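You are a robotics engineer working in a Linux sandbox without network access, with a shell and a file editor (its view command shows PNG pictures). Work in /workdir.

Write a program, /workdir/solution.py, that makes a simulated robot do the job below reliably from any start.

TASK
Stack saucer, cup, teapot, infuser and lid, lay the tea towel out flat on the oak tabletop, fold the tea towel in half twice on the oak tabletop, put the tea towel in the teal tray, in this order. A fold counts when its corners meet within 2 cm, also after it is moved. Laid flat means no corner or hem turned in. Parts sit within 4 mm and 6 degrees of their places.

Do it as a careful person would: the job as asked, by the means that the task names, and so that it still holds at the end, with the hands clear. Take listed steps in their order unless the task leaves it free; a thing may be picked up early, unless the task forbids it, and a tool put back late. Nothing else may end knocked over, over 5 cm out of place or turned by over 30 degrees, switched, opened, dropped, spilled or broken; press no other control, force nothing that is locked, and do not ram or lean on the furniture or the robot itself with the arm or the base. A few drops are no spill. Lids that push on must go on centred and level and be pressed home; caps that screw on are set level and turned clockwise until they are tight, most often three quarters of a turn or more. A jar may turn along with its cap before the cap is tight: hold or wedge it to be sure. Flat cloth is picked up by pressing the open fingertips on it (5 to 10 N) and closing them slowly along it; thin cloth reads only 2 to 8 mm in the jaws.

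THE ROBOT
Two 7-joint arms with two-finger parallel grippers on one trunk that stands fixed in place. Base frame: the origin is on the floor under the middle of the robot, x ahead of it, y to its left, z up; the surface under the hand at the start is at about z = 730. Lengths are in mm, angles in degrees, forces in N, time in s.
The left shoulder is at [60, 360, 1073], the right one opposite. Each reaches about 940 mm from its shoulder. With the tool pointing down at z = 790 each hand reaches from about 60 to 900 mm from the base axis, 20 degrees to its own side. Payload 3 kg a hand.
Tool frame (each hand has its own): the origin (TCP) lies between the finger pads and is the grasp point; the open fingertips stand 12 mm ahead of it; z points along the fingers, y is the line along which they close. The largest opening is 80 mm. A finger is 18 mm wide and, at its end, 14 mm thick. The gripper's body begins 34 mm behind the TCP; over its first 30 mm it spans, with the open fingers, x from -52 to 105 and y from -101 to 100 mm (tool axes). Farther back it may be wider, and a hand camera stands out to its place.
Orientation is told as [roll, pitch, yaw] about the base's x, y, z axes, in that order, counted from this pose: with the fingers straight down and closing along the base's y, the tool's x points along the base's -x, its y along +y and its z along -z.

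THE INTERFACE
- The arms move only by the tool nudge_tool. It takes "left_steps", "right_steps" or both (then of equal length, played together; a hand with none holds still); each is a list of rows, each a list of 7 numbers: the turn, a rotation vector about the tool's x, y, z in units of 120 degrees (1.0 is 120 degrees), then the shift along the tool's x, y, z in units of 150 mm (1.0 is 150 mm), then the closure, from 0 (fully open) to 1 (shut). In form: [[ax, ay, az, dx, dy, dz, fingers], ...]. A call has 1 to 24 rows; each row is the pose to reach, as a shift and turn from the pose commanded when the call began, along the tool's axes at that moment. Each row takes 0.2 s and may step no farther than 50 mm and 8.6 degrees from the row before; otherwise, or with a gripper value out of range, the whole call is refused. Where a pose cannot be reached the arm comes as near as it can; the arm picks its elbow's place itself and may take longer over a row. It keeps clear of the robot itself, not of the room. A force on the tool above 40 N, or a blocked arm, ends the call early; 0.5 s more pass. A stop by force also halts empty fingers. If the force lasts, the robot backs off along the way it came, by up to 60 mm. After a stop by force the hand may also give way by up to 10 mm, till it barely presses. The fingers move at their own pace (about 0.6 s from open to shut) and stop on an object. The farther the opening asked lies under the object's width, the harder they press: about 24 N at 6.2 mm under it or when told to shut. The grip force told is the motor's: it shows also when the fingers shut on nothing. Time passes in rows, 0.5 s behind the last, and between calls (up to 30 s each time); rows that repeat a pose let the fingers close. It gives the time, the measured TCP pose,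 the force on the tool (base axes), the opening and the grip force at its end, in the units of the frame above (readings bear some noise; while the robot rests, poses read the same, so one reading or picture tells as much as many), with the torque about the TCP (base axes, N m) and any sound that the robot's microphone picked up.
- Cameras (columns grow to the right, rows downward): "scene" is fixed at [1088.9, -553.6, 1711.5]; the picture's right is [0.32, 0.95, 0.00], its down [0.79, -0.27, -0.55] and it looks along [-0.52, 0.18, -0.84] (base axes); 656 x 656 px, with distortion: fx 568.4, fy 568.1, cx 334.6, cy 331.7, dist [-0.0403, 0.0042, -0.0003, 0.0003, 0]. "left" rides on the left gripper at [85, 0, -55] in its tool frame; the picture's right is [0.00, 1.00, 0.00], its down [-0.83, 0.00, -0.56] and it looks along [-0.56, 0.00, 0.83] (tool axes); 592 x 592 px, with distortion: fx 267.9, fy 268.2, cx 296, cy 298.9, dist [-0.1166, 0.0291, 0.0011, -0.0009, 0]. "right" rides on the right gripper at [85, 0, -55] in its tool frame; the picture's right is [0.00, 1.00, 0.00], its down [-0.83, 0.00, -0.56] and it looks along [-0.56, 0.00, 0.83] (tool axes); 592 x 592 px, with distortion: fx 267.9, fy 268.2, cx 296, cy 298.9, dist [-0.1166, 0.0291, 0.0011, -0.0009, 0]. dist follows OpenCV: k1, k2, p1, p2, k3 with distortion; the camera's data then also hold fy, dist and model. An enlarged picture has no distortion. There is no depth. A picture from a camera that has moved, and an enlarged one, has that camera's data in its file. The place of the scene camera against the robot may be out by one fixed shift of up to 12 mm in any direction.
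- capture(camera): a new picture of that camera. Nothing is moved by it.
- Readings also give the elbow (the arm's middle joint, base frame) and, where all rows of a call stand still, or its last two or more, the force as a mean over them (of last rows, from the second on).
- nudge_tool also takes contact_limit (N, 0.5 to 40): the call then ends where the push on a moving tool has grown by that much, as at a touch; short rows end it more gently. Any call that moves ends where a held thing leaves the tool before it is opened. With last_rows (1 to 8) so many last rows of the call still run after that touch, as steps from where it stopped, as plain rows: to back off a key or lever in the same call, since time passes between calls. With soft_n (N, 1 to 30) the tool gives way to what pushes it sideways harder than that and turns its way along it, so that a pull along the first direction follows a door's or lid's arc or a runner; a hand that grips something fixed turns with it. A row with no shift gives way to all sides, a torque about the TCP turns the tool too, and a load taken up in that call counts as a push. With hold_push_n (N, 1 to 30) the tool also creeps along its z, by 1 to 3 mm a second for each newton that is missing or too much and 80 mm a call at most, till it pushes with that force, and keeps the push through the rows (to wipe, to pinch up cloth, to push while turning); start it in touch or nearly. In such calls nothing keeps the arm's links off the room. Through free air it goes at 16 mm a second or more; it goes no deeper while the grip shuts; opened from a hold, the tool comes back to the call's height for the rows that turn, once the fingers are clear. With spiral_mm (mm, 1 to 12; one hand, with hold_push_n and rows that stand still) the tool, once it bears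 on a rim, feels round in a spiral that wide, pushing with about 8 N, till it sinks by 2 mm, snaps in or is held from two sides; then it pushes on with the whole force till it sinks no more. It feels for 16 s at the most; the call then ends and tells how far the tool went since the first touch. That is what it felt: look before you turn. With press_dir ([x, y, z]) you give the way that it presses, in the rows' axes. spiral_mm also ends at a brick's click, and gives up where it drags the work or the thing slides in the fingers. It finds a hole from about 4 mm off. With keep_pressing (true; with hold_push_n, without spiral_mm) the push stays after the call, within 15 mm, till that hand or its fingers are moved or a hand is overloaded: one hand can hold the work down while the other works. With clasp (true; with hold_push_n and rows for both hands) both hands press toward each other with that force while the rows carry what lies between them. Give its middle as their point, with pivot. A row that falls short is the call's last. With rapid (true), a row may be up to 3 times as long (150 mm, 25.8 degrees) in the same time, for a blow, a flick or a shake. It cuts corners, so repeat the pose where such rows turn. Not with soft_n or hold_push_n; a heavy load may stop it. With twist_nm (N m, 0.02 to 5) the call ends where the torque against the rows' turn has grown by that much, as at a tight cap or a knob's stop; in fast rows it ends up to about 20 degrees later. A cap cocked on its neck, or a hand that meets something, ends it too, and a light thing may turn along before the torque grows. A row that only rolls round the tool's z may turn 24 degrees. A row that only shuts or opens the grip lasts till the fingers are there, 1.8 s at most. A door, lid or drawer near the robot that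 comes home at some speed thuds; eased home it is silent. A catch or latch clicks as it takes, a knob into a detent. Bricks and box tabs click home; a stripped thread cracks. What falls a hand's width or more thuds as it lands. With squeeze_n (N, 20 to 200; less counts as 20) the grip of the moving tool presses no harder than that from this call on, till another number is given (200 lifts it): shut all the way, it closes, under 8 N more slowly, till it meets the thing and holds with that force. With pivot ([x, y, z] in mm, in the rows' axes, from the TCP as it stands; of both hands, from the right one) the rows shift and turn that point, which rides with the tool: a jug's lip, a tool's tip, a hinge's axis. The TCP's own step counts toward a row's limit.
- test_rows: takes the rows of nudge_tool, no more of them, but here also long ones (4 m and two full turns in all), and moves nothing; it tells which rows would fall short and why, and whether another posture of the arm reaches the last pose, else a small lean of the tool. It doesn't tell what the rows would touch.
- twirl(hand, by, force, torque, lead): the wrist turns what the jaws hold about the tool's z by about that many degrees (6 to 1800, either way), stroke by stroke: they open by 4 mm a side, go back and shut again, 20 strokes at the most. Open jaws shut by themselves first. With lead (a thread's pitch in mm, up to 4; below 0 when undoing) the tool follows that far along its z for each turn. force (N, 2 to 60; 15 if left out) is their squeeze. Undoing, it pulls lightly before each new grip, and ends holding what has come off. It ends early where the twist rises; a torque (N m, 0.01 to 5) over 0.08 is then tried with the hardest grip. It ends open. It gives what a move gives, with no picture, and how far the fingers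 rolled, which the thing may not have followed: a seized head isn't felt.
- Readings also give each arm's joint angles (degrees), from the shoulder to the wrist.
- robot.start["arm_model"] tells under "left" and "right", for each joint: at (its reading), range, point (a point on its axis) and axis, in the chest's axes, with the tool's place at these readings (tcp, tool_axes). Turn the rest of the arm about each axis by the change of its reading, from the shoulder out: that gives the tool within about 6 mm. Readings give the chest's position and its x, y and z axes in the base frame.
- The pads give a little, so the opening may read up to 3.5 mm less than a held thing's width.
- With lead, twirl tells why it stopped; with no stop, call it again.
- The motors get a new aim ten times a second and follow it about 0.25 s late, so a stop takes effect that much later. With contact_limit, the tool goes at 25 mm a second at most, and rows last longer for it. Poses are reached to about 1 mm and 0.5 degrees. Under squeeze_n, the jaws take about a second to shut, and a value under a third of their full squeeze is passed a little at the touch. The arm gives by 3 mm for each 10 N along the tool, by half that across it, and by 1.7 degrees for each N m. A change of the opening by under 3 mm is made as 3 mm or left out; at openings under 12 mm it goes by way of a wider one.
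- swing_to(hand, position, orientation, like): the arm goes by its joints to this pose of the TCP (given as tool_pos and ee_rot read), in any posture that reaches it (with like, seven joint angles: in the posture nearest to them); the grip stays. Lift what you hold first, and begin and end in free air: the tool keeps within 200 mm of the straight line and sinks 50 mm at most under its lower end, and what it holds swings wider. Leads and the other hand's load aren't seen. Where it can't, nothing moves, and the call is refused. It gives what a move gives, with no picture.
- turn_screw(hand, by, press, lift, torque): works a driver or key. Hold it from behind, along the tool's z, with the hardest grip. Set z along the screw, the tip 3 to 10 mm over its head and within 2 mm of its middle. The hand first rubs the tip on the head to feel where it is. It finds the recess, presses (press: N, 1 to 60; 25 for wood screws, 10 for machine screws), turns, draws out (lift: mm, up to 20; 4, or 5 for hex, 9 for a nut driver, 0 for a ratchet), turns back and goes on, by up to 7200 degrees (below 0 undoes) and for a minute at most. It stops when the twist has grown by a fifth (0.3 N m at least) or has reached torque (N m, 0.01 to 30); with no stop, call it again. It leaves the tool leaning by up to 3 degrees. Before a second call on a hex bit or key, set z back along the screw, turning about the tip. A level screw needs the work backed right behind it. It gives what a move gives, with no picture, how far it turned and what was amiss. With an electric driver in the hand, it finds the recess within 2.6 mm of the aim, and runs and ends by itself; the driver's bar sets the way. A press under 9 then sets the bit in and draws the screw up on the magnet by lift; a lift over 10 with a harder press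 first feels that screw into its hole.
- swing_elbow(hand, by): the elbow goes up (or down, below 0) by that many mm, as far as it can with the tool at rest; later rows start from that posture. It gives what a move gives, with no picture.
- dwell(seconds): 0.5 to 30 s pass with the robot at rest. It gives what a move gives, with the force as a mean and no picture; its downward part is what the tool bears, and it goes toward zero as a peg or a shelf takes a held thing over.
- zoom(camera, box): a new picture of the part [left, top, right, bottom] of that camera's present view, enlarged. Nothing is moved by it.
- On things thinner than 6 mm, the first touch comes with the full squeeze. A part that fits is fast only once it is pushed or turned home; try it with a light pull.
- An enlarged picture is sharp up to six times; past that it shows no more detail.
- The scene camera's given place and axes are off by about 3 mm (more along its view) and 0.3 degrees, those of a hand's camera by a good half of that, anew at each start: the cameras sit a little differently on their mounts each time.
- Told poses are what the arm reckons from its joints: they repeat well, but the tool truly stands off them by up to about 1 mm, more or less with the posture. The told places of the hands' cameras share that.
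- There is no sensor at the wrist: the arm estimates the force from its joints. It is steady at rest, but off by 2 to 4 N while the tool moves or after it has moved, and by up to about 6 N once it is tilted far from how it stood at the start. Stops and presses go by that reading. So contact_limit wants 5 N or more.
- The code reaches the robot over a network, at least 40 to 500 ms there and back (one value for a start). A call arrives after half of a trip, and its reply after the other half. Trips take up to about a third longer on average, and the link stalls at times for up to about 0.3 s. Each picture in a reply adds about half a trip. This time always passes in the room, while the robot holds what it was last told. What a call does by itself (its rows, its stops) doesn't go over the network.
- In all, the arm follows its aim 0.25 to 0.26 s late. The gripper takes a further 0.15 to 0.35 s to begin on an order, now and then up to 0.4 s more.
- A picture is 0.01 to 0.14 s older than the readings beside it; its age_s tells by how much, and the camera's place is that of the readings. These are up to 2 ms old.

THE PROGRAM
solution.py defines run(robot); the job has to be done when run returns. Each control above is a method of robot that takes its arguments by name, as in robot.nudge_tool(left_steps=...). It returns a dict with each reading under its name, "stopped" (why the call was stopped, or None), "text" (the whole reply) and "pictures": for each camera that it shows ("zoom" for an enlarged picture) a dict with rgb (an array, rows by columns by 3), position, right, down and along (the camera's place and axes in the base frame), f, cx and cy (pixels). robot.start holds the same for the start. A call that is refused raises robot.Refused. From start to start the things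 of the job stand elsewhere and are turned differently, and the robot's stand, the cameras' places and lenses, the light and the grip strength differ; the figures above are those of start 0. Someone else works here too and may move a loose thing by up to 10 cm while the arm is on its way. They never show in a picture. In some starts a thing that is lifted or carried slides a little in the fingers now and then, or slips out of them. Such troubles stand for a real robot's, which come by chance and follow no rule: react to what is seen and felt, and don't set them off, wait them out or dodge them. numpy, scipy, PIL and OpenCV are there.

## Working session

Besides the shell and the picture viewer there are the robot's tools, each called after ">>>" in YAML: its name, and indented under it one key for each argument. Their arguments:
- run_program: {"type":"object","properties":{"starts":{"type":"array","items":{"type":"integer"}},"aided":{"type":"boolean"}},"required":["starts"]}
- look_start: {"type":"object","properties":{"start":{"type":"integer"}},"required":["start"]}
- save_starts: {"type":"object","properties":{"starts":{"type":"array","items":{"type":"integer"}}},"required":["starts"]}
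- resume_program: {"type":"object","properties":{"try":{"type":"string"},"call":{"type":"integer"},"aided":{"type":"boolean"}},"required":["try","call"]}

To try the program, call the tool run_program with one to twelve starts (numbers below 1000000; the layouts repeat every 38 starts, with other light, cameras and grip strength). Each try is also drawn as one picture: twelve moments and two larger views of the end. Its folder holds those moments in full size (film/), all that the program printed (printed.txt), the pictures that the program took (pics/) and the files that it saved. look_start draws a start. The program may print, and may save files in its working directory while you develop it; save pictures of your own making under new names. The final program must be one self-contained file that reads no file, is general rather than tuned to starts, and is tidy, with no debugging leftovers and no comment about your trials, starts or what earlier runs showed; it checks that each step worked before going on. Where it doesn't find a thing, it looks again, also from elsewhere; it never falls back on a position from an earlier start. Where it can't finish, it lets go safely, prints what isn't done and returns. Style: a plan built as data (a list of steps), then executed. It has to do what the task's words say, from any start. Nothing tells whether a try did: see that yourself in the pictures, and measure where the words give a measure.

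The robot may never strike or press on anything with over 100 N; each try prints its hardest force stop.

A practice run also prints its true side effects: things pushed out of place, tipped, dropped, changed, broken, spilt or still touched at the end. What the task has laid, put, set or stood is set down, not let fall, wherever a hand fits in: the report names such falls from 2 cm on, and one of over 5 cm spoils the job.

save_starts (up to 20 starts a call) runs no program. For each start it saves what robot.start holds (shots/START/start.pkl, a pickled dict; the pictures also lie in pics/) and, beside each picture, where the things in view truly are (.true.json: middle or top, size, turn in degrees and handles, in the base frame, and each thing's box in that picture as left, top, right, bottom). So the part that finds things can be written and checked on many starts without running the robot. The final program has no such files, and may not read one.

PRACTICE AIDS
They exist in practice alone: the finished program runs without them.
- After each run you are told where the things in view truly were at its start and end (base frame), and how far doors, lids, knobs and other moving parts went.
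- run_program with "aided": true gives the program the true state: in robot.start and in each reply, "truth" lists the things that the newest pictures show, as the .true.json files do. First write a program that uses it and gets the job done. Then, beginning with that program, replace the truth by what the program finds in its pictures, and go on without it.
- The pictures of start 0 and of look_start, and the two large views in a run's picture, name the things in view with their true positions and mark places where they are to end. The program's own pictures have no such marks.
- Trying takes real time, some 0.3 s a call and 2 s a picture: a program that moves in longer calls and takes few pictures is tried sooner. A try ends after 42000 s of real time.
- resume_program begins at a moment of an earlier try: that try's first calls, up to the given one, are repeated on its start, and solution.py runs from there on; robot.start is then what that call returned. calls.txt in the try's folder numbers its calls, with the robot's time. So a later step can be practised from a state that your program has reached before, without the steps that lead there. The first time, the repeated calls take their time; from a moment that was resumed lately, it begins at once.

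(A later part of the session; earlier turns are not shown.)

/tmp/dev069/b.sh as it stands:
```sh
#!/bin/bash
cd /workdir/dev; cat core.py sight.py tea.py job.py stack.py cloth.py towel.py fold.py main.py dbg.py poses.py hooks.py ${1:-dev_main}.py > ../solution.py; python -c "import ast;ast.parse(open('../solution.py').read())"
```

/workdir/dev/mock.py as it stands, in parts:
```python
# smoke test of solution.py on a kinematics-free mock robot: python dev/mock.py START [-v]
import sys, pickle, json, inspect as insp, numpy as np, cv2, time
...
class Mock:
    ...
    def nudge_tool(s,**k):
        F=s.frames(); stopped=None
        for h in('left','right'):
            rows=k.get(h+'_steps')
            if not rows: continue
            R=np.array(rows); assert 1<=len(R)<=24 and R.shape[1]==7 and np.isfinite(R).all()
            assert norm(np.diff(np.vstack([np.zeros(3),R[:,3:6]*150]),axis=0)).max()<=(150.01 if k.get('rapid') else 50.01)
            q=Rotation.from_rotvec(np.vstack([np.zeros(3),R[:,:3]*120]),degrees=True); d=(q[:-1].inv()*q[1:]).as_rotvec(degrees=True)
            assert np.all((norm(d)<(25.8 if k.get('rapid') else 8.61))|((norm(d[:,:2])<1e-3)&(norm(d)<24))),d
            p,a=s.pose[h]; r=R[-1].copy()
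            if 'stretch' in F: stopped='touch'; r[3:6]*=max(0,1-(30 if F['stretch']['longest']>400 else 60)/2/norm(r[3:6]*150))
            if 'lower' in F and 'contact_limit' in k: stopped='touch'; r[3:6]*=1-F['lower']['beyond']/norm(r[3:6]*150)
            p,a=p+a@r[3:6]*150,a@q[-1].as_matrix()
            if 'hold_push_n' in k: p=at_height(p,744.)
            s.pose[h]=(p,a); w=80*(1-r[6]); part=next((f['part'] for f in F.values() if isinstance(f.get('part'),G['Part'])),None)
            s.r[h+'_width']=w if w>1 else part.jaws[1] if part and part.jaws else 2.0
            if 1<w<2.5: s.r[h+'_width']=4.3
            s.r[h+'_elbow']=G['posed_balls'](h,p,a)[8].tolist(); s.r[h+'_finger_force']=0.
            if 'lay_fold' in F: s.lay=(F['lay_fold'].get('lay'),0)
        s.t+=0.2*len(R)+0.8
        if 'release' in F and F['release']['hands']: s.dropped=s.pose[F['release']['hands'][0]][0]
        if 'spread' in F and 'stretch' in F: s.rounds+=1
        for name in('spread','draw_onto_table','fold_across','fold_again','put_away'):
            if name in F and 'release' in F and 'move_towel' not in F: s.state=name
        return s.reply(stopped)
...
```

```bash
cd /workdir; cat dev/cloth.py
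```

```text
# ---------------------------------------------------------------- seeing the towel

TOWEL = np.array([392.0, 270.0])


def yellowness(view):
    red, yellow, _ = np.moveaxis(view.tones, -1, 0)
    return (ramp(yellow - red, 0.28, 0.62) * ramp(red, -0.2, -0.05)).astype(np.float32)


def outer_contour(mask):
    """The columns and rows round a mask's largest patch."""
    return max(cv2.findContours(mask.astype(np.uint8), cv2.RETR_EXTERNAL, cv2.CHAIN_APPROX_NONE)[0], key=len)[:, 0]


@dataclass
class Tip:
    """A pointed place of the outline, with ways to pinch it (a cost, the middle and the tool's yaw).

    free is its distance from the nearest notch, where another flap may begin to cover it.
    """
    point: np.ndarray
    angle: float
    pinches: list
    free: float = np.inf


class Outline:
    """The towel as it shows from above: its area, its middle, and points 2 mm apart round its rim."""
    CELL = 1.5

    def __init__(self, views, table):
        points = table.grid(TABLE_HALF[0] + 45.0, TABLE_HALF[1], self.CELL, 2.0)[:-int(45.0 / self.CELL)]
        cover, count = pooled(views, [yellowness(view) for view in views], points)
        labels, number = ndimage.label(ndimage.binary_opening(ndimage.gaussian_filter(cover, 0.7) > 0.5))
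        sizes = np.bincount(labels.ravel(), minlength=2)[1:] * self.CELL ** 2
        if sizes.max() < 1500.0:
            raise Failed("the towel was not seen")
        mask = ndimage.binary_fill_holes(labels == np.argmax(sizes) + 1)
        self.area, self.middle = mask.sum() * self.CELL ** 2, points[mask].mean(0)
        columns, rows = outer_contour(mask).T
        rim = ndimage.gaussian_filter1d(points[rows, columns], 1.0, axis=0, mode="wrap")
        length = np.cumsum(norm(rim - np.roll(rim, 1, 0)))
        chosen = np.searchsorted(length, np.arange(0.0, length[-1], 2.0))
        self.rim, self.sure = rim[chosen], ndimage.binary_erosion(count > 0, iterations=3, border_value=1)[rows, columns][chosen]
        if np.cross(self.rim, np.roll(self.rim, -1, 0))[:, 2].sum() < 0:
            self.rim, self.sure = self.rim[::-1], self.sure[::-1]
        self.rim += np.cross(unit(np.roll(self.rim, -2, 0) - np.roll(self.rim, 2, 0)), UP) * self.CELL / 2

    def angles(self, reach):
        """The inner angle at each point of the rim, between chords over so many points, and the way that halves it."""
        ahead, behind = (unit(np.roll(self.rim, way * reach, 0) - self.rim) for way in (-1, 1))
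        return (heading(behind) - heading(ahead)) % 360.0, unit(ahead + behind)

    def tips(self):
        rim, count, (angle, halving), (bend, _) = self.rim, len(self.rim), self.angles(18), self.angles(9)
        sharpest = (angle == ndimage.minimum_filter1d(angle, 31, mode="wrap")) & (angle < 140.0)
        notches = rim[(bend == ndimage.maximum_filter1d(bend, 21, mode="wrap")) & (bend > 205.0)]
        tips = []
        for i in np.flatnonzero(sharpest & ndimage.minimum_filter1d(self.sure, 31, mode="wrap")):
            pinches = []
            for way in (1, -1):
                near, middle, far, across = (rim[(i + way * k) % count] for k in (4, 15, 27, -15))
                inward = np.cross(UP, unit(far - near)) * way
                point = middle + inward * min(12.0, norm(across - middle) / 2)
                pinches += [(abs(skew) / 4.0, point, heading(inward) + skew) for skew in (0.0, -20.0, 20.0)]
            pinches += [(cost, rim[i] + halving[i] * 34.0, heading(halving[i]) + skew) for cost, skew in ((12.0, 90.0), (18.0, 0.0))]
            tips.append(Tip(rim[i], angle[i], pinches, norm(notches - rim[i]).min(initial=np.inf)))
        return tips

    def box(self, angle):
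        """The frame and the size of the rectangle that the rim follows, with u nearest to this heading."""
        centre, _, turned = cv2.minAreaRect(self.rim[:, :2].astype(np.float32))
        frame = Frame((*centre, 0.0), angle + wrap(turned - angle, 90.0))
        for _ in range(3):
            local = frame.local(self.rim)[:, :2]
            half, sides, slopes = np.abs(local).max(0), np.zeros((2, 2)), []
            for axis, sign in product((0, 1), (-1, 1)):
                on = (local[:, axis] * sign > half[axis] / 2) & (np.abs(local[:, 1 - axis]) < 0.7 * half[1 - axis])
                along, out = local[on, 1 - axis], local[on, axis]
                if on.sum() < 10:
                    return frame, 2 * half
                sides[axis, (sign + 1) // 2] = np.median(out)
                slopes.append((np.polyfit(along, out, 1)[0] * (1 if axis else -1), half[1 - axis] ** 2))
            slope = np.average(np.array(slopes)[:, 0], weights=np.array(slopes)[:, 1])
            frame = Frame(frame.at(*sides.mean(1)), frame.angle + np.degrees(np.arctan(slope)))
        return frame, sides[:, 1] - sides[:, 0]

    def edges_across(self, frame, u, band=25.0):
        """Where the rim lies on both sides of a frame's u axis, near this place along it."""
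        local = frame.local(self.rim)
        near = local[np.abs(local[:, 0] - u) < band, 1]
        if not (np.any(near < 0) and np.any(near > 0)):
            raise Failed("the towel has lost its shape")
        return np.array([np.median(near[near < 0]), np.median(near[near > 0])])

    def dents(self, frame, size):
        """How far the rim stays from each corner of a rectangle, and its deepest dent anywhere."""
        corners = frame.at(size[0] / 2 * np.array([-1, -1, 1, 1]), size[1] / 2 * np.array([-1, 1, -1, 1]), 2.0)
        return norm(self.rim - corners[:, None]).min(1), -frame.outside(size / 2, self.rim).min()

    def bluntness(self, frame, size):
        """How far the rim stays from the point where its two straight runs would meet, at each corner."""
        local, gaps = frame.local(self.rim)[:, :2], []
        for signs in product((-1, 1), repeat=2):
            inside = size / 2 - local * signs
            runs = [inside[(inside[:, axis] < 25.0) & (np.abs(inside[:, 1 - axis] - 42.0) < 17.0), axis] for axis in (0, 1)]
            gaps.append(norm(inside - [np.median(run) for run in runs]).min() if all(map(len, runs)) else np.inf)
        return np.array(gaps)


def see_towel(job, closely=False):
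    """The outline of the towel on the table. Closely takes two looks from right above it."""
    views = []
    for place in (job.towel, job.table.at(-120.0, -150.0), job.table.at(-120.0, 120.0), job.table.at(100.0, 0.0)):
        if closely and not views:
            hand = job.hover(place, 360.0)
            views.append(job.capture(hand))
            job.turn_half_round(hand)
            views.append(job.capture(hand))
        else:
            views.append(job.look(place, 430.0))
        try:
            outline = Outline(views, job.table)
        except Failed:
            continue
        job.towel = outline.middle
        note('towel', outline)
        if outline.sure.mean() > 0.97 or len(views) > 3:
            return outline
    raise Lost("the towel was not found")


def scene_width(job, frame):
    """How wide the scene camera shows the towel across a frame's u axis, near its centre, where no arm hides it."""
    view, points = job.capture("scene"), frame.grid(30.0, 220.0, 5.0, 2.0)
    cover, seen = view.sample(yellowness(view), points)
    for hand in HANDS:
        offsets = posed_balls(hand, *job.rig.aim[hand]) - points[..., None, :]
        seen &= np.all(norm(np.cross(offsets, unit(view.origin - points)[..., None, :])) > BALLS + 15.0, -1)
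    hidden = ~seen & (np.abs(frame.local(points)[..., 1]) < TOWEL[1] / 2)
    note('hidden', hidden.mean())
    return 5.0 * np.median(np.sum((cover > 0.5) & seen | hidden, 1))


def lower_tips(view, guess):
    """Rays to the lowest places of the hanging towel's outline in a picture, with the outline's angle at each.

    Cloth seen edge-on is pale, so the outline takes in whatever is faintly yellow and joins the plainly yellow part.
    """
    across = np.cross(unit(at_height(guess - view.origin, 0.0)), UP)
    points = guess + np.arange(-200.0, 200.0)[:, None] * across + np.arange(-150.0, 310.0)[:, None, None] * UP
    tones, seen = view.sample(view.tones, points)
    red, yellow, _ = np.moveaxis(tones, -1, 0)
    labels = ndimage.label(seen & (yellow - red > 0.45) & (red > -0.1))[0]
    plain = np.isin(labels, np.flatnonzero(np.bincount(labels.ravel())[1:] > 300) + 1)
    if not plain.any():
        raise Failed("the hanging towel was not seen")
    tint, away = yellow - 0.7 * np.abs(red), ndimage.distance_transform_edt(~plain)
    faint = seen & (away < 55.0) & (tint > np.median(tint[(away > 25.0) & (away < 90.0)]) + 0.1)
    tips = []
    for mask in (plain, faint | plain):
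        labels = ndimage.label(mask, np.ones((3, 3)))[0]
        rim = outer_contour(labels == np.argmax(np.bincount(labels[plain])))
        before, after = (unit(np.roll(rim, way * 14, 0) - rim) for way in (1, -1))
        angle = np.degrees(np.arccos(np.clip(np.sum(before * after, -1), -1.0, 1.0)))
        height = rim[:, 1] + angle / 8.0
        lowest = (height == ndimage.minimum_filter1d(height, 41, mode="wrap")) & (height < height.min() + 70.0)
        tips += [(unit(points[rim[i, 1], rim[i, 0]] - view.origin), angle[i])
                 for i in sorted(np.flatnonzero(lowest), key=height.take)[:3]]
    return tips


def lowest_point(views, guess):
    """The lowest place of the hanging towel on which the views agree, and whether it is plainly a corner."""
    sightings, options = [[(view.origin, *tip) for tip in lower_tips(view, guess)] for view in views], []
    for some in [sightings, *combinations(sightings, 2)]:
        for origins, rays, angles in (zip(*tips) for tips in product(*some)):
            off_ray = [np.eye(3) - np.outer(ray, ray) for ray in rays]
            point = np.linalg.solve(sum(off_ray), sum(x @ origin for x, origin in zip(off_ray, origins)))
            apart = max(norm(x @ (point - origin)) for x, origin in zip(off_ray, origins))
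            doubt = 8.0 * apart if some is sightings else 24.0 * apart + 60.0
            cost = point[2] + doubt + max(angles) / 4.0 + IMPOSSIBLE * (norm(point - guess) > 330.0)
            options.append((cost, point, doubt < 100.0 and max(angles) < 130.0))
    return min(options, key=lambda option: option[0])[1:]


# ---------------------------------------------------------------- handling cloth

@dataclass
class Grip:
    """How to pinch: the push, the fingers' gap when set down and when the pleat stands, and their rise then.

    They close through the gaps in shut only till they bear on the pleat, since a hard squeeze makes layers slide on
    each other. A pleat that reads thinner than least has not taken every layer; one thicker than most has doubled.
    """
    push: float
    gap: float
    narrow: float
    rise: float
    shut: tuple
    least: float = 0.6
    most: float = np.inf


NIP = Grip(9.0, 42.0, 14.0, 2.6, (0.0,))
WIDE_NIP = Grip(9.0, 56.0, 16.0, 2.6, (0.0,))
PLEAT = Grip(9.0, 76.0, 18.0, 12.5, (0.0,))
DOUBLE_PLEAT = replace(PLEAT, least=3.5)
SCOOP = Grip(9.0, 45.0, 18.0, 2.6, (5.3, 2.0), 3.4, 7.5)
PRESSING_LEANS = (-40.0, -30.0, -20.0, -12.0, -6.0, 0.0, 6.0, 12.0, 20.0, 30.0, 40.0)


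def clear_of_trays(job, points):
    return np.minimum(job.tray.outside(TRAY_HALF, points), job.tea_tray.outside(TEA_TRAY_HALF, points))


def clear_of_china(job, points, radius=0.0):
    """How far points, or level discs round them, are from the tea things with their handles."""
    room = np.inf
    for part, placing in job.placings.items():
        reach = max([part.radius] + [r for r, _ in part.limbs]) / 2 + part.radius / 2
        beside = norm((points - placing.foot)[..., :2]) - reach - radius
        room = np.minimum(room, np.maximum(beside, points[..., 2] - placing.foot[2] - part.height))
    return room


def arm_room(job, hand, p, axes):
    """How far a whole arm stays above the trays and off the tea things."""
    undersides = posed_balls(hand, p, axes) - UP * BALLS[:, None]
    return min(clear_of_china(job, undersides, BALLS).min(), undersides[:, 2].min() - TABLE_Z - TRAY_RIM)


def forearm_cost(job, balls):
    """A cost that grows as the wrist or the forearm nears the tea things. The balls leave some 12 mm to spare."""
    room = clear_of_china(job, balls - UP * BALLS[:, None], BALLS)[..., 3:].min(-1)
    return lacking(room, 10.0, 3.0) + (room < -12.0) * IMPOSSIBLE


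def asides(stage, tilt):
    """How two hands that are close lean their tools toward each other, which keeps the arms apart.

    Hands that stand back to back, with their cameras outward, need little of that. A tilt turns both tools about the
    line from the left hand to the right one, as far as the table leaves room.
    """
    if len(stage) == 1:
        return dict.fromkeys(stage, 0.0)
    line = at_height(stage["right"][0] - stage["left"][0], 0.0)
    inward = {"left": unit(line), "right": -unit(line)}
    backs = sum(ramp(np.sum(bearing(stage[hand][1]) * inward[hand], -1), 0.8, 0.95) for hand in HANDS)
    lean = 0.36 * ramp(304.0 - 62.0 * backs - norm(line), 0.0, 55.0)
    most = 14.0 + np.degrees(np.arcsin(np.clip((stage["left"][0][..., 2] - TABLE_Z - 16.0) / 107.0, 0.0, 1.0)))
    slope = np.tan(np.radians(np.clip(tilt, -most, most)))
    return {hand: inward[hand] * (lean * np.hypot(slope, 1.0))[..., None] + np.cross(UP, unit(line)) * slope[..., None] for hand in HANDS}


def poses_of(stage, tilt=0.0):
    return {hand: (stage[hand][0], leant_for_reach(hand, *stage[hand], aside)) for hand, aside in asides(stage, tilt).items()}


def stage_of(poses):
    return {hand: (p, yaw_of(axes)) for hand, (p, axes) in poses.items()}


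def headroom(job, p, pointing, yaw):
    """How far the lower corners of the gripper's body stay above the table and off the trays."""
    camera, across = tool_sides(pointing, yaw)
    corners = np.array([p - 34.0 * pointing + x * camera + y * across for x, y, z in HAND_BODY if z == -34.0])
    heights = corners[..., 2] - TABLE_Z
    return np.min([np.maximum(frame.outside(half, corners), heights - top) for frame, half, top in (
        (job.table, TABLE_HALF, 0.0), (job.tray, TRAY_HALF, TRAY_RIM + 6.0), (job.tea_tray, TEA_TRAY_HALF, TEA_TRAY_RIM + 6.0))], (0, 1))


def stage_cost(job, stage, upright=30.0, tilt=0.0):
    """The cost of hands at places, given as {hand: (positions, yaws)} for any number of candidates at once."""
    cost, arms = 0.0, []
    for hand, aside in asides(stage, tilt).items():
        p, yaw = stage[hand]
        pointing, reached = pointing_for_reach(hand, p, aside)
        arms.append(arm_balls(hand, p, pointing, yaw))
        cost = cost + upright * (1.0 - np.sum(pointing * unit(aside - UP), -1)) + ~reached * IMPOSSIBLE
        cost = cost + lacking(160.0 - np.abs(wrist_roll(hand, p, yaw)), 25.0, 4.0) + column_cost(arms[-1])
        room = clear_of_china(job, arms[-1][..., :6, :] - UP * 35.0, 45.0).min(-1)
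        cost = cost + lacking(room, 35.0, 4.0) + lacking(room, 20.0, 1.0) + np.minimum(forearm_cost(job, arms[-1]), 300.0)
        cost = cost + lacking(headroom(job, p, pointing, yaw), 11.0, 0.3) + lacking(wrist_bend(hand, arms[-1]), -4.0, 2.5)
        for frame, half, rim in ((job.tray, TRAY_HALF, TRAY_RIM), (job.tea_tray, TEA_TRAY_HALF, TEA_TRAY_RIM)):
            cost = cost + lacking(np.maximum(frame.outside(half, p), p[..., 2] - TABLE_Z - rim + 28.0), 55.0, 1.5)
        cost = cost + lacking(p[..., 0], 230.0) + lacking(-job.table.local(p)[..., 0], 125.0 - TABLE_HALF[0], 2.0)
    return cost + crowding(*arms, *(SHOULDER[other(hand)][None] for hand in stage if len(stage) == 1))


def candidate(index, shape, stage):
    """One candidate's stage out of a stage of many."""
    return {hand: (np.broadcast_to(p, (*shape, 3))[index], np.broadcast_to(yaw, shape)[index])
            for hand, (p, yaw) in stage.items()}


def legs_through(job, stages, tilt=0.0):
    """Legs through stages, with the tools leant for reach. Two hands turn round each other without parting.

    A tilt sets in on the way from the first stage to the second.
    """
    now, legs = stage_of(job.rig.aim), []
    for count, stage in enumerate(stages):
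        rolls = {hand: [wrist_roll(hand, *now[hand]), wrist_roll(hand, *stage[hand])] for hand in stage}
        parts = max(max(abs(rolls[hand][1] - rolls[hand][0]) / 60.0, norm(p - now[hand][0]) / 170.0)
                    for hand, (p, _) in stage.items())
        for share in np.linspace(0.0, 1.0, int(parts) + 2)[1:]:
            places = {hand: now[hand][0] + (p - now[hand][0]) * share for hand, (p, _) in stage.items()}
            if len(stage) == 2:
                spans = [at_height(x["left"][0] - x["right"][0], 0.0) for x in (now, stage)]
                angle = heading(spans[0]) + wrap(heading(spans[1]) - heading(spans[0])) * share
                half = bearing(angle) * np.interp(share, (0, 1), norm(spans)) / 2
                middle = (places["left"] + places["right"]) / 2
                places = {hand: at_height(middle + half * side, places[hand][2]) for hand, side in zip(HANDS, (1, -1))}
            legs.append(poses_of({hand: (p, np.interp(share, (0, 1), rolls[hand]) - wrist_roll(hand, p, 0.0))
                                  for hand, p in places.items()}, tilt * ramp(count + share, 1.0, 2.0)))
        now.update(stage)
    return legs


def choose(job, what, costs, legs_of):
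    """The index of the cheapest candidate whose legs clear everything and pass a dry run, or nearly do."""
    order, posts, best = np.argsort(costs, axis=None), job.posts(), (IMPOSSIBLE, None)
    job.rig.raise_elbows(*HANDS)
    for flat in order[RANKS[RANKS < len(order)]]:
        index = np.unravel_index(flat, costs.shape)
        if costs[index] < best[0]:
            legs = legs_of(index)
            rows = job.rig.samples(legs, 60.0, 30.0)[1:]
            room = min((job.clearance(p, axes, 20.0, posts) for row in rows for p, axes, _ in row.values()), default=np.inf)
            short = job.rig.shortfall(legs) if room > 8.0 else np.inf
            note('choose', what[:22], costs[index], room, short, [(hand[0], job.table.local(p).astype(int), int(wrap(yaw_of(y) - job.table.angle))) for hand, (p, y) in legs[-1].items()] if short < 45 else '')
            if short < 45.0 and costs[index] + 2.0 * short < best[0]:
                best = (costs[index] + 2.0 * short, index)
    if best[1] is None:
        raise Stuck("no way was found to " + what)
    return best[1]


def convey(job, stages, step=40.0, tilt=0.0):
    """Takes the cloth through stages and checks that the hands still have it."""
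    arrived = job.rig.play(legs_through(job, stages, tilt), step=step, persist=4, slack=28.0)
    note('convey', 'towel')
    if not all(job.holds(hand) for stage in stages for hand in stage):
        raise Failed("the towel slipped out of the fingers")
    if not arrived:
        raise Stuck("the hands did not get through with the towel")


def raised(job, hands, h):
    """The stage in which the hands have risen, if need be, to a height above the table."""
    return {hand: (at_height(p, max(p[2], TABLE_Z + h)), yaw) for hand, (p, yaw) in stage_of(job.rig.aim).items() if hand in hands}


def pressing_cost(job, hand, p, axes, gap, posts):
    """A cost for how badly a hand could press on the table in a pose. No tray's rim may be near or between the fingers."""
    cost = job.pose_cost(hand, p, axes, gap, posts) + chatter_cost(hand, p, axes[:, 2])
    if cost >= IMPOSSIBLE:
        return cost
    balls, across = posed_balls(hand, p, axes), p + np.linspace(-1.0, 1.0, 11)[:, None] * axes[:, 1] * (gap / 2 + 14.0)
    cost += (np.abs(clear_of_trays(job, across)).min() < 18.0) * IMPOSSIBLE
    return cost + lacking(wrist_bend(hand, balls), 3.0, 2.5) + forearm_cost(job, balls)


def press_poses(job, hand, ways, gap):
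    """Costs and poses for setting both fingertips on the cloth, from ways to do so: a cost, the middle and the yaw."""
    posts, options = job.posts(), []
    for (extra, point, yaw), half_turn, lean in product(ways, (0.0, 180.0), PRESSING_LEANS):
        axes = tool_axes(yaw + half_turn, lean)
        p = at_height(point, TABLE_Z + 2.0 - TIP * axes[2, 2] + 9.0 * abs(axes[2, 0]))
        cost = extra + pressing_cost(job, hand, p, axes, gap, posts) + abs(lean) + lacking(30.0, abs(lean), 2.0)
        if cost < IMPOSSIBLE:
            options.append((cost + job.turn_cost(hand, p, axes) / 4, {hand: (p, axes)}))
    return options


def press_pairs(job, ways, gap):
    """The same for both hands at once, from each hand's ways."""
    options = [press_poses(job, hand, ways[hand], gap) for hand in HANDS]
    if not all(options):
        return []
    left, right = (np.array([posed_balls(hand, *poses[hand]) for _, poses in some]) for hand, some in zip(HANDS, options))
    crowds = crowding(left[:, None], right) / 2
    return [(a[0] + b[0] + crowd, {**a[1], **b[1]})
            for (a, b), crowd in zip(product(*options), crowds.ravel()) if crowd < IMPOSSIBLE / 2]


def reachable(job, options, gap):
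    """The poses of the cheapest option (cost, {hand: pose}) that a dry run finds a way to, and up from."""
    options = sorted((option for option in options if option[0] < IMPOSSIBLE), key=lambda option: option[0])
    for rank in RANKS[RANKS < len(options)]:
        poses = options[rank][1]
        job.park(*(hand for hand in HANDS if hand not in poses or rank > 2 or job.rig.twisted(hand)))
        lifted = poses_of({hand: (p + UP * 140.0, yaw_of(axes)) for hand, (p, axes) in poses.items()})
        if job.rig.can(job.legs_to(above(poses, gap)) + [poses, lifted]):
            note('reach', rank, options[rank][0], [(hand[0], job.table.local(p)[:2], yaw_of(axes) - job.table.angle, np.degrees(np.arccos(-axes[2, 2] * 0.999999))) for hand, (p, axes) in poses.items()])
            return poses
    raise Stuck("the hands do not get to the towel")


def above(poses, gap):
    return {hand: (p + UP * 60.0, axes, gap) for hand, (p, axes) in poses.items()}


def touch_down(job, poses, gap):
    """Brings the open fingertips to just above the cloth at poses ({hand: (position, axes)})."""
    job.outline = None
    job.go(above(poses, gap))
    job.rig.play([{hand: (p + UP * h,) for hand, (p, _) in poses.items()} for h in (16.0, 9.0, 5.0)], step=24.0)


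def bear(job, hands, force, narrow=None):
    """Presses the fingertips on the cloth under them and may slowly change their gap."""
    rig = job.rig
    downs, gap = {hand: -rig.aim[hand][1][2] for hand in hands}, max(rig.gap[hand] for hand in hands)
    alike = np.ptp(list(downs.values()), axis=0).max() < 0.2
    for some in [list(hands)] if alike else [[hand] for hand in hands]:
        down = [float(x) for x in unit(sum(downs[hand] for hand in some))]
        for rest in (6, 2, 2):
            legs = [dict(dict.fromkeys(some, ()), rows=rest)]
            if narrow:
                legs.append(dict(dict.fromkeys(some, (None, None, narrow)), rows=int(abs(gap - narrow) / 4.0)))
            rig.play(legs, persist=2, hold_push_n=force, press_dir=down)
            if "passed its limit" not in (rig.reading["stopped"] or ""):
                break
            rig.gap.update({hand: rig.width(hand) for hand in some})


def press(job, poses, gap, force, narrow=None):
    touch_down(job, poses, gap)
    bear(job, poses, force, narrow)


def gather(job, hands, grip):
    """Gathers pleats under the fingertips, takes the pressure off and closes on them. Tells whether every hand has one."""
    rig = job.rig
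    job.cornered -= set(hands)
    bear(job, hands, grip.push, grip.narrow)
    note('gathered', 'towel')
    rig.settle(*hands)
    risen = {hand: (rig.aim[hand][0] + UP * grip.rise,) for hand in hands}
    give = {hand: 0.4 * np.clip(rig.force(hand)[2], 0.0, grip.push) for hand in hands}
    rig.play([dict({hand: (risen[hand][0] + UP * give[hand],) for hand in hands}, rows=2)])
    rig.settle(*hands)
    for gap in grip.shut:
        closing = dict(dict.fromkeys(hands, (None, None, gap)), rows=3 if gap == grip.shut[0] else 1)
        rig.play([risen, closing, dict.fromkeys(hands, ())], persist=2)
        note('pinch', gap, [(rig.width(hand), rig.reading[hand + '_finger_force']) for hand in hands], 'towel')
        if all(rig.reading[hand + "_finger_force"] > 3.0 for hand in hands):
            break
    return all(grip.least < rig.width(hand) < grip.most for hand in hands)


def pinch(job, poses, grip):
    touch_down(job, poses, grip.gap)
    return gather(job, poses, grip)


def release(job, hands, gap=50.0, onward=()):
    """Opens the hands and lifts them away, after going onward through any stages, which tips the pleat over."""
    rig = job.rig
    if not hands:
        return
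    job.cornered -= set(hands)
    rig.play([dict.fromkeys(hands, (None, None, gap))])
    legs = legs_through(job, onward) or [{hand: (rig.aim[hand][0] + UP * 8.0,) for hand in hands}]
    rig.play(legs + [{hand: (pose[0] + UP * 80.0,) for hand, pose in legs[-1].items()}], step=30.0, persist=2)


def stretch(job, longest):
    """Parts the hands slowly until the cloth between them is taut. Gives how far apart they then are."""
    rig = job.rig
    span = rig.aim["left"][0] - rig.aim["right"][0]
    outward = unit(span) * max(longest - norm(span), 6.0) / 2
    stage = {hand: (rig.aim[hand][0] + outward * side, yaw_of(rig.aim[hand][1])) for hand, side in zip(HANDS, (1, -1))}
    rig.play([poses_of(stage)], step=10.0, contact_limit=6.0)
    note('stretch', norm(rig.pose("left")[0] - rig.pose("right")[0]), 'towel')
    return norm(rig.pose("left")[0] - rig.pose("right")[0])
```

```bash
cd /workdir; cat dev/main.py dev/hooks.py dev/dbg.py dev/dev_main.py dev/e46.py
```

```text
# ---------------------------------------------------------------- the plan

@dataclass
class Step:
    """What is to be done, by which action, how often it may be tried, and how many steps to go back if it fails."""
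    what: str
    action: object
    tries: int
    back: int = 0


PLAN = [
    Step("find the table and the things on it", survey, 2),
    Step("stand the cup on the saucer", partial(stack, part=CUP, base=SAUCER), 4),
    Step("stand the teapot on the cup", partial(stack, part=TEAPOT, base=CUP), 4),
    Step("put the infuser in the teapot", partial(stack, part=INFUSER, base=TEAPOT), 4),
    Step("put the lid on the infuser", partial(stack, part=LID, base=INFUSER), 4),
    Step("find where the teal tray leaves room", see_tray, 1),
    Step("lay the tea towel out flat", lay_flat, 16),
    Step("fold the tea towel in half", fold_across, 5, back=1),
    Step("fold the tea towel in half again", fold_again, 4, back=2),
    Step("put the tea towel in the teal tray", put_away, 3, back=3),
]


def leave(job):
    """Sets down whatever the hands still hold and takes them clear."""
    for action in (set_down_cloth, lambda job: job.park("left"), lambda job: job.park("right")):
        try:
            action(job)
        except (Failed, job.rig.robot.Refused) as failure:
            print("While leaving:", failure)


def run(robot):
    job, index, tries = Job(robot), 0, [0] * len(PLAN)
    begin(job)
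    while index < len(PLAN) and tries[index] < PLAN[index].tries and go_on(job, PLAN[index]):
        step = PLAN[index]
        tries[index] += 1
        try:
            step.action(job)
            index = again(job, index + 1, tries)
        except Exception as failure:
            note('FAILED', step.what, failure, job.rig.reading['time_s']); crash(failure)
            job.failures.append(failure)
            if isinstance(failure, Lost):
                break
            index -= step.back
    leave(job)
    for step in PLAN[index:]:
        print("Not done:", step.what)

WALL = time.time()
CAP = [55, 75]
CYCLE = [0]
LOOP = True
def begin(job): JOB.append(job); vary()
def go_on(job, step):
    note('STEP', step.what, job.rig.reading['time_s'], int(time.time() - WALL))
    return time.time() - WALL < CAP[step.action is not lay_flat] * 60
def study(job):
    frame, size = job.outline.box(job.crease)
    if size[0] > 170 or job.tray.outside(TRAY_HALF, frame.centre) < 0 or 'Mock' in str(type(job.rig.robot)) or STUDIED[0] == CYCLE[0] * 100 + job.rounds: return
    STUDIED[0] = CYCLE[0] * 100 + job.rounds; keep = job.outline
    C = np.array(truth(job.rig, 'tea towel')['own_corners'], float).mean(0); side = np.sign(frame.local(C)[1]); corner = frame.at(-size[0] / 2 + 6, side * (size[1] / 2 - 3), 4.0)
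    for name, out in STUDY_VIEWS:
        out = unit(frame.u * out[0] + frame.v * side * out[1]); posts = job.posts(); options = []
        for hand, skew, lean, far in product(HANDS, (0.0, -15.0, 15.0), (0.0, 10.0, 20.0), (70.0, 100.0)):
            way = turn(UP, skew) @ out; axes = tool_axes(heading(-way), lean); p = at_height(corner + way * far, TABLE_Z + 32.0)
            options.append((job.pose_cost(hand, p, axes, OPEN, posts) + forearm_cost(job, posed_balls(hand, p, axes)) + abs(skew) + abs(lean - 10) / 2 + far / 10, hand, p, axes))
        try: hand = job.go_to_best([o for o in options if o[0] < 150])
        except Failed: note('no study', name); continue
        job.rig.robot.start['pictures'].setdefault(hand, job.rig.call('capture', camera=hand)['pictures'][hand]) if hand not in job.rig.robot.start['pictures'] else None
        job.rig.zoom(hand, corner, 40.0); note('STUDY', name, hand, NCALL[0], corner)
        job.rig.move(hand, (job.rig.aim[hand][0] + UP * 80.0,))
    job.outline = keep
STUDIED = [-1]
STUDY_VIEWS = [('hem', (0, 1)), ('edge', (-1, 0))]
def crash(failure):
    if not isinstance(failure, Failed):
        import traceback; log(traceback.format_exc())
def vary():
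    global SECOND_FOLD
    b = (START + CYCLE[0]) % 2
    SECOND_FOLD = replace(SECOND_FOLD, tilt=58.0 if b else 42.0)
    note('VARIANT', 'AB'[b])
def peek(job, way):
    if way.pinching is pinch_single: miss(job, 'hang1')
    if way.pinching is pinch_double and 'Mock' not in str(type(job.rig.robot)):
        C = np.array(truth(job.rig, 'tea towel')['own_corners'], float).mean(0)
        hem = min(HANDS, key=lambda h: norm(job.rig.pose(h)[0] - C)); job.rig.capture(hem); note('peek', hem); miss(job, 'hang', heading(job.rig.aim['right'][0] - job.rig.aim['left'][0]))
def again(job, index, tries):
    if index == len(PLAN) and LOOP and START >= 0:
        note('DONE', job.rig.reading['time_s']); CYCLE[0] += 1; vary(); tries[:] = [0] * len(PLAN)
        return 6
    return index


# ---- development only
import os, pickle, re, sys
START = int(re.search(r'start(\d+)', os.getcwd()).group(1)) if re.search(r'start(\d+)', os.getcwd()) else -1
LOG = open('log.txt', 'a', buffering=1) if START >= 0 else sys.stdout
TRUTH = {}
JOB = []
NCALL = [0]
def log(*a): print(*a, file=LOG)
def r1(v): return np.round(np.asarray(v, float), 1).tolist()
STD = ('time_s', 'left_', 'right_', 'chest', 'left joints', 'right joints')
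_call = Rig.call
def _logged(self, control, **kw):
    t = time.time()
    if not TRUTH:
        for th in self.robot.start.get('truth') or []: TRUTH[th['name']] = th
    rep = _call(self, control, **kw); NCALL[0] += 1
    for th in rep.get('truth') or []: TRUTH[th['name']] = th
    s = '#%d %s' % (NCALL[0], control)
    if control in ('nudge_tool', 'swing_to', 'dwell'):
        for h in HANDS:
            if h+'_steps' in kw or kw.get('hand') == h:
                s += ' %s[%d] %s %s F%s w%.1f/%.0f' % (h[0].upper(), len(kw.get(h+'_steps', [])), rep[h+'_tool_pos'], rep[h+'_ee_rot'], rep.get(h+'_mean force', rep[h+'_wrist_force']), rep[h+'_width'], rep[h+'_finger_force'])
                if len(kw.get(h+'_steps', [])) > 6 or control == 'swing_to': s += ' q' + str(np.round(rep[h+'_joint angles']).astype(int).tolist()).replace(' ', '')
        s += ' t=%s' % rep['time_s']
    else: s += ' %s' % kw.get('camera', '')
    if control == 'test_rows' and not any('would fall' in k for k in rep): return rep
    if control in ('capture', 'zoom'):
        pic = list(rep['pictures'].values())[0]
        os.makedirs('shots', exist_ok=True)
        cv2.imwrite('shots/%03d.png' % NCALL[0], np.asarray(pic['rgb'])[..., ::-1])
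        pickle.dump(dict(pic={k: v for k, v in pic.items() if k != 'rgb'}, truth=dict(TRUTH), camera=kw['camera'], control=control,
                         cast=self.cast.get(kw['camera']), reading={k: v for k, v in self.reading.items() if k not in ('pictures', 'text', 'truth', 'arm_model')}), open('shots/%03d.pkl' % NCALL[0], 'wb'))
    extra = [l for l in rep.get('text', '').split('\n') if l and not l.startswith(STD)] if control not in ('capture', 'zoom') else []
    log(s, 'real=%.0f' % (time.time()-t), ('STOP ' + str(rep['stopped'])) if rep.get('stopped') else '', *[e for e in extra if e != rep.get('stopped')])
    return rep
Rig.call = _logged
def truth(rig, name):
    if not TRUTH:
        for th in rig.robot.start.get('truth') or []: TRUTH[th['name']] = th
    return TRUTH[name]
def corners(rig, say=True):
    t = truth(rig, 'tea towel'); C = np.array(t['own_corners'])
    if say: log('   towel', C.astype(int).tolist(), t['lies_open'], t['top_z'], 'sides', [int(norm(C[i]-C[(i+1) % 4])) for i in range(4)])
    return C

NAMES = dict(saucer='blue-rimmed saucer', cup='wide teacup', teapot='little teapot', infuser='tea infuser', lid='teapot lid')
def fmt(a):
    if isinstance(a, Part):
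        t = TRUTH.get(NAMES[a.name])
        if not t: return a.name
        c = np.array(t['centre'], float)-(14*bearing(t['yaw']) if a is CUP else 0)
        return '%s[true %s y%d t%d]' % (a.name, r1(c), t['yaw'], t['tilt'])
    if isinstance(a, Placing): return 'foot%s tilt%s h%.0f' % (r1(a.foot), r1(np.degrees(a.axis[:2])), a.handle)
    if isinstance(a, Frame): return 'frame%s %.1f' % (r1(a.centre[:2]), a.angle)
    if isinstance(a, View): return ''
    if isinstance(a, Outline): return 'outline(%.0f%% sure %.2f)' % (a.area/TOWEL.prod()*100, a.sure.mean())
    if isinstance(a, str) and a == 'towel':
        t = TRUTH.get('tea towel')
        if not t or not JOB or not JOB[0].table: return a
        return 'TRUE%s %s' % (str([np.round(JOB[0].table.local(c)).astype(int).tolist() for c in t['own_corners']]).replace(' ', ''), t['lies_open'])
    if isinstance(a, str) and a == 'low' and 'tea towel' in TRUTH:
        C = np.array(TRUTH['tea towel']['own_corners']); i = np.argsort(C[:, 2]); return 'LOW%d%s next+%d' % (i[0], str(C[i[0]].astype(int).tolist()).replace(' ', ''), C[i[1], 2] - C[i[0], 2])
    if isinstance(a, str) and a == 'held' and 'tea towel' in TRUTH:
        C = np.array(TRUTH['tea towel']['own_corners']); rig = JOB[0].rig
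        return ' '.join('%s:c%d@%d' % (h[0], np.argmin(norm(C - rig.pose(h)[0])), norm(C - rig.pose(h)[0]).min()) for h in HANDS) + ' sides' + str([int(norm(C[i] - C[(i + 1) % 4])) for i in range(4)]).replace(' ', '')
    if isinstance(a, (float, np.floating)): return '%.2f' % a
    if isinstance(a, np.ndarray): return str(r1(a))
    if isinstance(a, (tuple, list)): return '(' + ' '.join(fmt(x) for x in a) + ')'
    return str(a)
def note(*a): log('   >', *[fmt(x) for x in a])

_run = run
def run(robot):
    try: _run(robot)
    except Exception:
        import traceback; log(traceback.format_exc())

def run(robot):
    try:
        job = Job(robot); JOB.append(job); setup(job); rig = job.rig
        rig.gap = dict(left=54.0, right=54.0)
        C = np.array(truth(rig, 'tea towel')['own_corners'], float).mean(0)
        hem, cre = sorted(HANDS, key=lambda h: norm(rig.aim[h][0] - C))
        job.crease = heading(rig.aim[cre][0] - rig.aim[hem][0]); job.towel = at_height((rig.aim[cre][0] + rig.aim[hem][0]) / 2, TABLE_Z)
        job.outline = see_towel(job, closely=True)
        fold_again(job); put_away(job); note('DONE')
    except Exception:
        import traceback; log(traceback.format_exc())
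```

```bash
cd /workdir; python - <<'E'
s=open('dev/mock.py').read()
s=s.replace("            if 1<w<2.5: s.r[h+'_width']=4.3\n","            if 1<w<2.5 or (w<1 and 'pinch_double' in F): s.r[h+'_width']=4.3\n")
open('dev/mock.py','w').write(s)
E
bash dev/b.sh; cd /tmp; time python /workdir/dev/mock.py 3 | tail -5; cd /workdir; bash dev/b.sh e46; cat dev/poses.py
```

```text
   > FAILED lay the tea towel out flat a corner or hem of the towel is turned in 382.00
3 state put_away sim s 627 calls 343 cpu 40
POSES = {0: ([561.0, -400.0], 0.0, [493.0, -701.0], -2.0), 1: ([711.0, -50.0], 0.0, [643.0, -353.0], -1.0), 2: ([644.0, 78.0], 45.0, [783.0, -198.0], 47.0), 3: ([611.0, -50.0], 0.0, [537.0, -345.0], -3.0), 4: ([611.0, -400.0], 0.0, [490.0, -695.0], -5.0), 5: ([611.0, -400.0], 0.0, [543.0, -700.0], 1.0), 6: ([611.0, -50.0], 0.0, [524.0, -345.0], 5.0), 7: ([661.0, 0.0], 0.0, [622.0, -304.0], -3.0), 8: ([561.0, -400.0], 0.0, [475.0, -712.0], 0.0), 9: ([680.0, 43.0], 45.0, [825.0, -234.0], 46.0), 10: ([644.0, 149.0], 45.0, [824.0, -87.0], 46.0), 11: ([711.0, -50.0], 0.0, [607.0, -350.0], 1.0), 12: ([680.0, 114.0], 45.0, [817.0, -166.0], 43.0), 13: ([680.0, 43.0], 45.0, [823.0, -226.0], 47.0), 14: ([680.0, 43.0], 45.0, [812.0, -248.0], 42.0), 15: ([611.0, -50.0], 0.0, [533.0, -353.0], -3.0), 16: ([611.0, -50.0], 0.0, [519.0, -351.0], 0.0), 17: ([661.0, 0.0], 0.0, [623.0, -301.0], -2.0), 18: ([680.0, 43.0], 45.0, [851.0, -217.0], 45.0), 19: ([611.0, -50.0], 0.0, [524.0, -347.0], -5.0), 20: ([680.0, 114.0], 45.0, [836.0, -144.0], 42.0), 21: ([611.0, -50.0], 0.0, [521.0, -358.0], -2.0), 22: ([680.0, 43.0], 45.0, [845.0, -197.0], 46.0), 23: ([680.0, 43.0], 45.0, [839.0, -238.0], 45.0), 24: ([680.0, 43.0], 45.0, [853.0, -209.0], 47.0), 25: ([611.0, -50.0], 0.0, [498.0, -354.0], -1.0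), 26: ([511.0, -50.0], 0.0, [436.0, -351.0], 0.0), 27: ([511.0, -50.0], 0.0, [438.0, -351.0], 1.0), 28: ([661.0, 0.0], 0.0, [580.0, -306.0], -3.0), 29: ([644.0, 78.0], 45.0, [803.0, -178.0], 40.0), 30: ([680.0, 43.0], 45.0, [847.0, -207.0], 40.0), 31: ([680.0, 43.0], 45.0, [829.0, -221.0], 45.0), 32: ([511.0, -350.0], 0.0, [416.0, -652.0], 4.0), 33: ([661.0, 0.0], 0.0, [557.0, -295.0], -6.0), 34: ([644.0, 78.0], 45.0, [787.0, -205.0], 49.0), 35: ([611.0, -50.0], 0.0, [560.0, -340.0], -3.0), 36: ([680.0, 43.0], 45.0, [845.0, -198.0], 46.0), 37: ([680.0, 43.0], 45.0, [828.0, -227.0], 40.0)}

def setup(job):
    c, a, b, ba = POSES[START % 38]; job.table = tb = Frame((*c, 0), a)
    job.tray = Frame((*b, 0), ba) if b else Frame(tb.at(-80, -300), a)
    job.tea_tray = Frame(tb.at(-71, 278), tb.angle); z = 4.
    for p in PARTS: job.placings[p] = Placing(tb.at(-176, 230, z), UP, tb.angle); z += p.seat
    job.placings[SAUCER] = Placing(tb.at(-176, 230, 4.), UP); job.towel = tb.at(-80, -20)
def true_outline(job):
    C = np.array(truth(job.rig, 'tea towel')['own_corners'], float); o = Outline.__new__(Outline)
    if np.cross(C[1] - C[0], C[2] - C[1])[2] < 0: C = C[::-1]
    o.rim = np.vstack([np.linspace(C[i], C[(i + 1) % 4], int(norm(C[i] - C[(i + 1) % 4]) / 2), endpoint=False) for i in range(4)]); o.middle = C.mean(0)
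    return o
def miss(job, what, angle=None):
    C = np.array(truth(job.rig, 'tea towel')['own_corners'], float)
    if START >= 0 and 'scene' in job.rig.robot.start['pictures'] and 'Mock' not in str(type(job.rig.robot)):
        x, y = np.clip(View(job.rig.robot.start['pictures']['scene']).project(np.array(truth(job.rig, 'tea towel')['centre'], float)), 85, 570)
        job.rig.call('zoom', camera='scene', box=[int(x - 80), int(y - 80), int(x + 80), int(y + 80)])
    if angle is None: angle = job.table.angle if job.crease is None else job.crease
    L = Frame(C.mean(0), angle).local(C); f = lambda v: str(np.round(v).astype(int).tolist()).replace(' ', '')
    D = [norm(C[i] - C[j]) for i, j in ((0, 3), (1, 2), (0, 1), (3, 2), (0, 2), (1, 3))]
    log('   > MISS', what, f(L), 'f1', f(D[:2]), 'max', int(max(D)), 'top', int(truth(job.rig, 'tea towel').get('top_z', 0) - 730), 'w', [job.rig.width(h) for h in HANDS if job.holds(h)], 't', job.rig.reading['time_s'])
real	0m40.524s
user	0m45.924s
sys	0m0.736s
```

>>> resume_program:
  try: "072_start620"
  call: 296
  aided: true

```text
start 620: the program ran to its end; ended at 594 s after 50 calls; force stops 0; side effects: none; picture: runs/081_start620/film.png
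truly, at the start (base frame, mm): blue-rimmed saucer middle [392.0, 152.0, 741.0], turned -45.0 degrees; wide teacup middle [488.0, 248.0, 759.0], turned 135.0 degrees; little teapot middle [496.0, 364.0, 770.0], turned -45.0 degrees; tea infuser middle [355.0, 288.0, 758.0], turned -45.0 degrees; teapot lid middle [293.0, 227.0, 748.0], turned -45.0 degrees; tea towel middle [610.0, 62.0, 748.0], its own corners [[541.0, 33.0, 731.0], [546.0, -38.0, 731.0], [641.0, -14.0, 759.0], [624.0, 179.0, 752.0]], 24% lying open; oak tabletop top [680.0, 114.0, 730.0], turned -45.0 degrees; basket top [817.0, -166.0, 734.0], turned -47.0 degrees; wooden tea tray middle [433.0, 260.0, 737.0], turned -45.0 degrees; teal tray middle [817.0, -166.0, 747.0], turned -47.0 degrees; coffee mill drawer middle [811.0, 589.0, 944.0], slid to -0.0 (shut 0.0, open 70.0); coffee mill middle [792.0, 608.0, 982.0], turned 45.0 degrees
truly, at the end (base frame, mm): blue-rimmed saucer middle [392.0, 152.0, 741.0], turned -45.0 degrees; wide teacup middle [383.0, 141.0, 764.0], turned -135.0 degrees; little teapot middle [392.0, 150.0, 817.0], turned 47.0 degrees; tea infuser middle [390.0, 151.0, 837.0], turned -46.0 degrees; teapot lid middle [390.0, 151.0, 869.0], turned -93.0 degrees; tea towel middle [689.0, 30.0, 737.0], its own corners [[753.0, -59.0, 731.0], [733.0, -71.0, 733.0], [708.0, -84.0, 731.0], [729.0, -76.0, 731.0]], 27% lying open; oak tabletop top [680.0, 114.0, 730.0], turned -45.0 degrees; basket top [817.0, -166.0, 734.0], turned -47.0 degrees; teal tray middle [817.0, -166.0, 747.0], turned -47.0 degrees; pepper mill middle [594.0, 750.0, 960.0], turned 45.0 degrees; pepper mill crank middle [619.0, 774.0, 1044.0], turned to 0.0 degrees (shut 0.0, open 360.0); cover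 board middle [974.0, 72.0, 607.0], turned -45.0 degrees
truly, parts that move: coffee mill drawer slides from 0 (shut) to 70 (open) mm: -0 at the start, -0 to -0 on the way, -0 at the end; pepper mill crank turns from 0 (shut) to 360 (open) degrees: 0 at the start, 0 to 0 on the way, 0 at the end
```

```bash
cd /workdir; grep -E "^   >|Traceback|Error|Failed" runs/081_start620/log.txt | cut -c1-260 | tail -50
```

```text
   > TRUE[[-174,-168,5],[-185,105,1],[-180,110,1],[-169,-166,1]] 0.52 outline(53% sure 1.00)
   > reach 0 14.38 ((l [-0.2, -24.4] -177.41 0.08) (r [-158.4, -31.6] 2.59 6.00))
   > within 14.38 [-79.3, -28.0, 0.0] 2.59 True
   > ends ([-151.4, -31.4, 0.0] [3.8, -24.4, 0.0]) TRUE[[-174,-168,5],[-185,105,1],[-180,110,1],[-169,-166,1]] 0.52
   > reach 0 15.32 ((l [3.8, -24.4] -177.41 0.08) (r [-151.4, -31.4] 2.59 6.00))
   > choose lay the fold down 130.54 3.16 inf 
   > choose lay the fold down 135.04 3.18 inf 
   > choose lay the fold down 135.74 -0.86 inf 
   > choose lay the fold down 237.65 5.12 inf 
   > choose lay the fold down 288.48 5.01 inf 
   > choose lay the fold down 333.58 1.76 inf 
   > choose lay the fold down 350.60 5.41 inf 
   > choose lay the fold down 436.72 1.69 inf 
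   > choose lay the fold down 552.63 -1.75 inf 
   > choose lay the fold down 846.90 -1.65 inf 
   > choose lay the fold down 1152.30 -0.04 inf 
   > choose lay the fold down 1556.09 -34.01 inf 
   > choose lay the fold down 2153.76 -14.01 inf 
   > choose lay the fold down 2917.70 -54.01 inf 
   > choose lay the fold down 91.06 19.05 0 ((l [4.0, 17.0, 35.0] -89) (r [5.0, -137.0, 35.0] 90))
   > tilt 32.00
   > gathered TRUE[[-155,-166,6],[-163,105,1],[-160,109,1],[-153,-165,1]] 0.45
   > pinch 0.00 ((6.20 5.50)) TRUE[[-153,-167,6],[-156,104,1],[-153,108,1],[-152,-165,1]] 0.45
   > MISS ridge [[-5,-129,4],[2,126,2],[7,130,1],[-4,-127,1]] f1 [4,6] max 258 top 96 w [6.2] t 537.5
   > gathered TRUE[[-146,-132,3],[-148,75,2],[-146,80,1],[-146,-130,1]] 0.29
   > pinch 0.00 ((5.00 3.50)) TRUE[[-146,-133,4],[-148,73,2],[-144,82,1],[-144,-132,1]] 0.29
   > MISS pinched [[105,-5,4],[-100,2,2],[-109,6,1],[105,-3,1]] f1 [4,10] max 214 top 96 w [6.2, 5.0] t 557.0
   > convey TRUE[[-171,-27,45],[-165,-21,47],[-160,-25,16],[-170,-23,35]] 0.1
   > peek right
   > MISS hang [[4,3,46],[-1,-3,48],[-7,1,17],[3,-2,36]] f1 [11,32] max 31 top 176 w [6.2, 5.0] t 558.6
   > convey TRUE[[-93,-173,1],[-134,-156,3],[-160,-147,1],[-137,-158,1]] 0.24
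   > MISS down [[38,-14,1],[-3,3,3],[-29,11,1],[-6,0,1]] f1 [46,27] max 71 top 50 w [6.0, 4.0] t 565.8
   > TRUE[[-71,-174,1],[-93,-168,3],[-120,-160,1],[-100,-169,1]] 0.27 outline(27% sure 1.00)
   > fold [-57.3, -67.9, 2.0] [-57.7, -63.7, 0.0] 10.41 [147.4, 201.9] [15.6, 12.8, 0.9, 14.5] 10.94 1.04 200.47 TRUE[[-71,-174,1],[-93,-168,3],[-120,-160,1],[-100,-169,1]] 0.27
   > MISS fold [[25,-6,1],[3,-1,3],[-24,8,1],[-4,-1,1]] f1 [29,28] max 51 top 34 w [] t 580.5
   > STUDY hem right 45 [726.4, -83.1, 734.0]
   > STUDY edge right 49 [726.4, -83.1, 734.0]
Traceback (most recent call last):
<run_path>.Failed: the towel's edges do not meet
```

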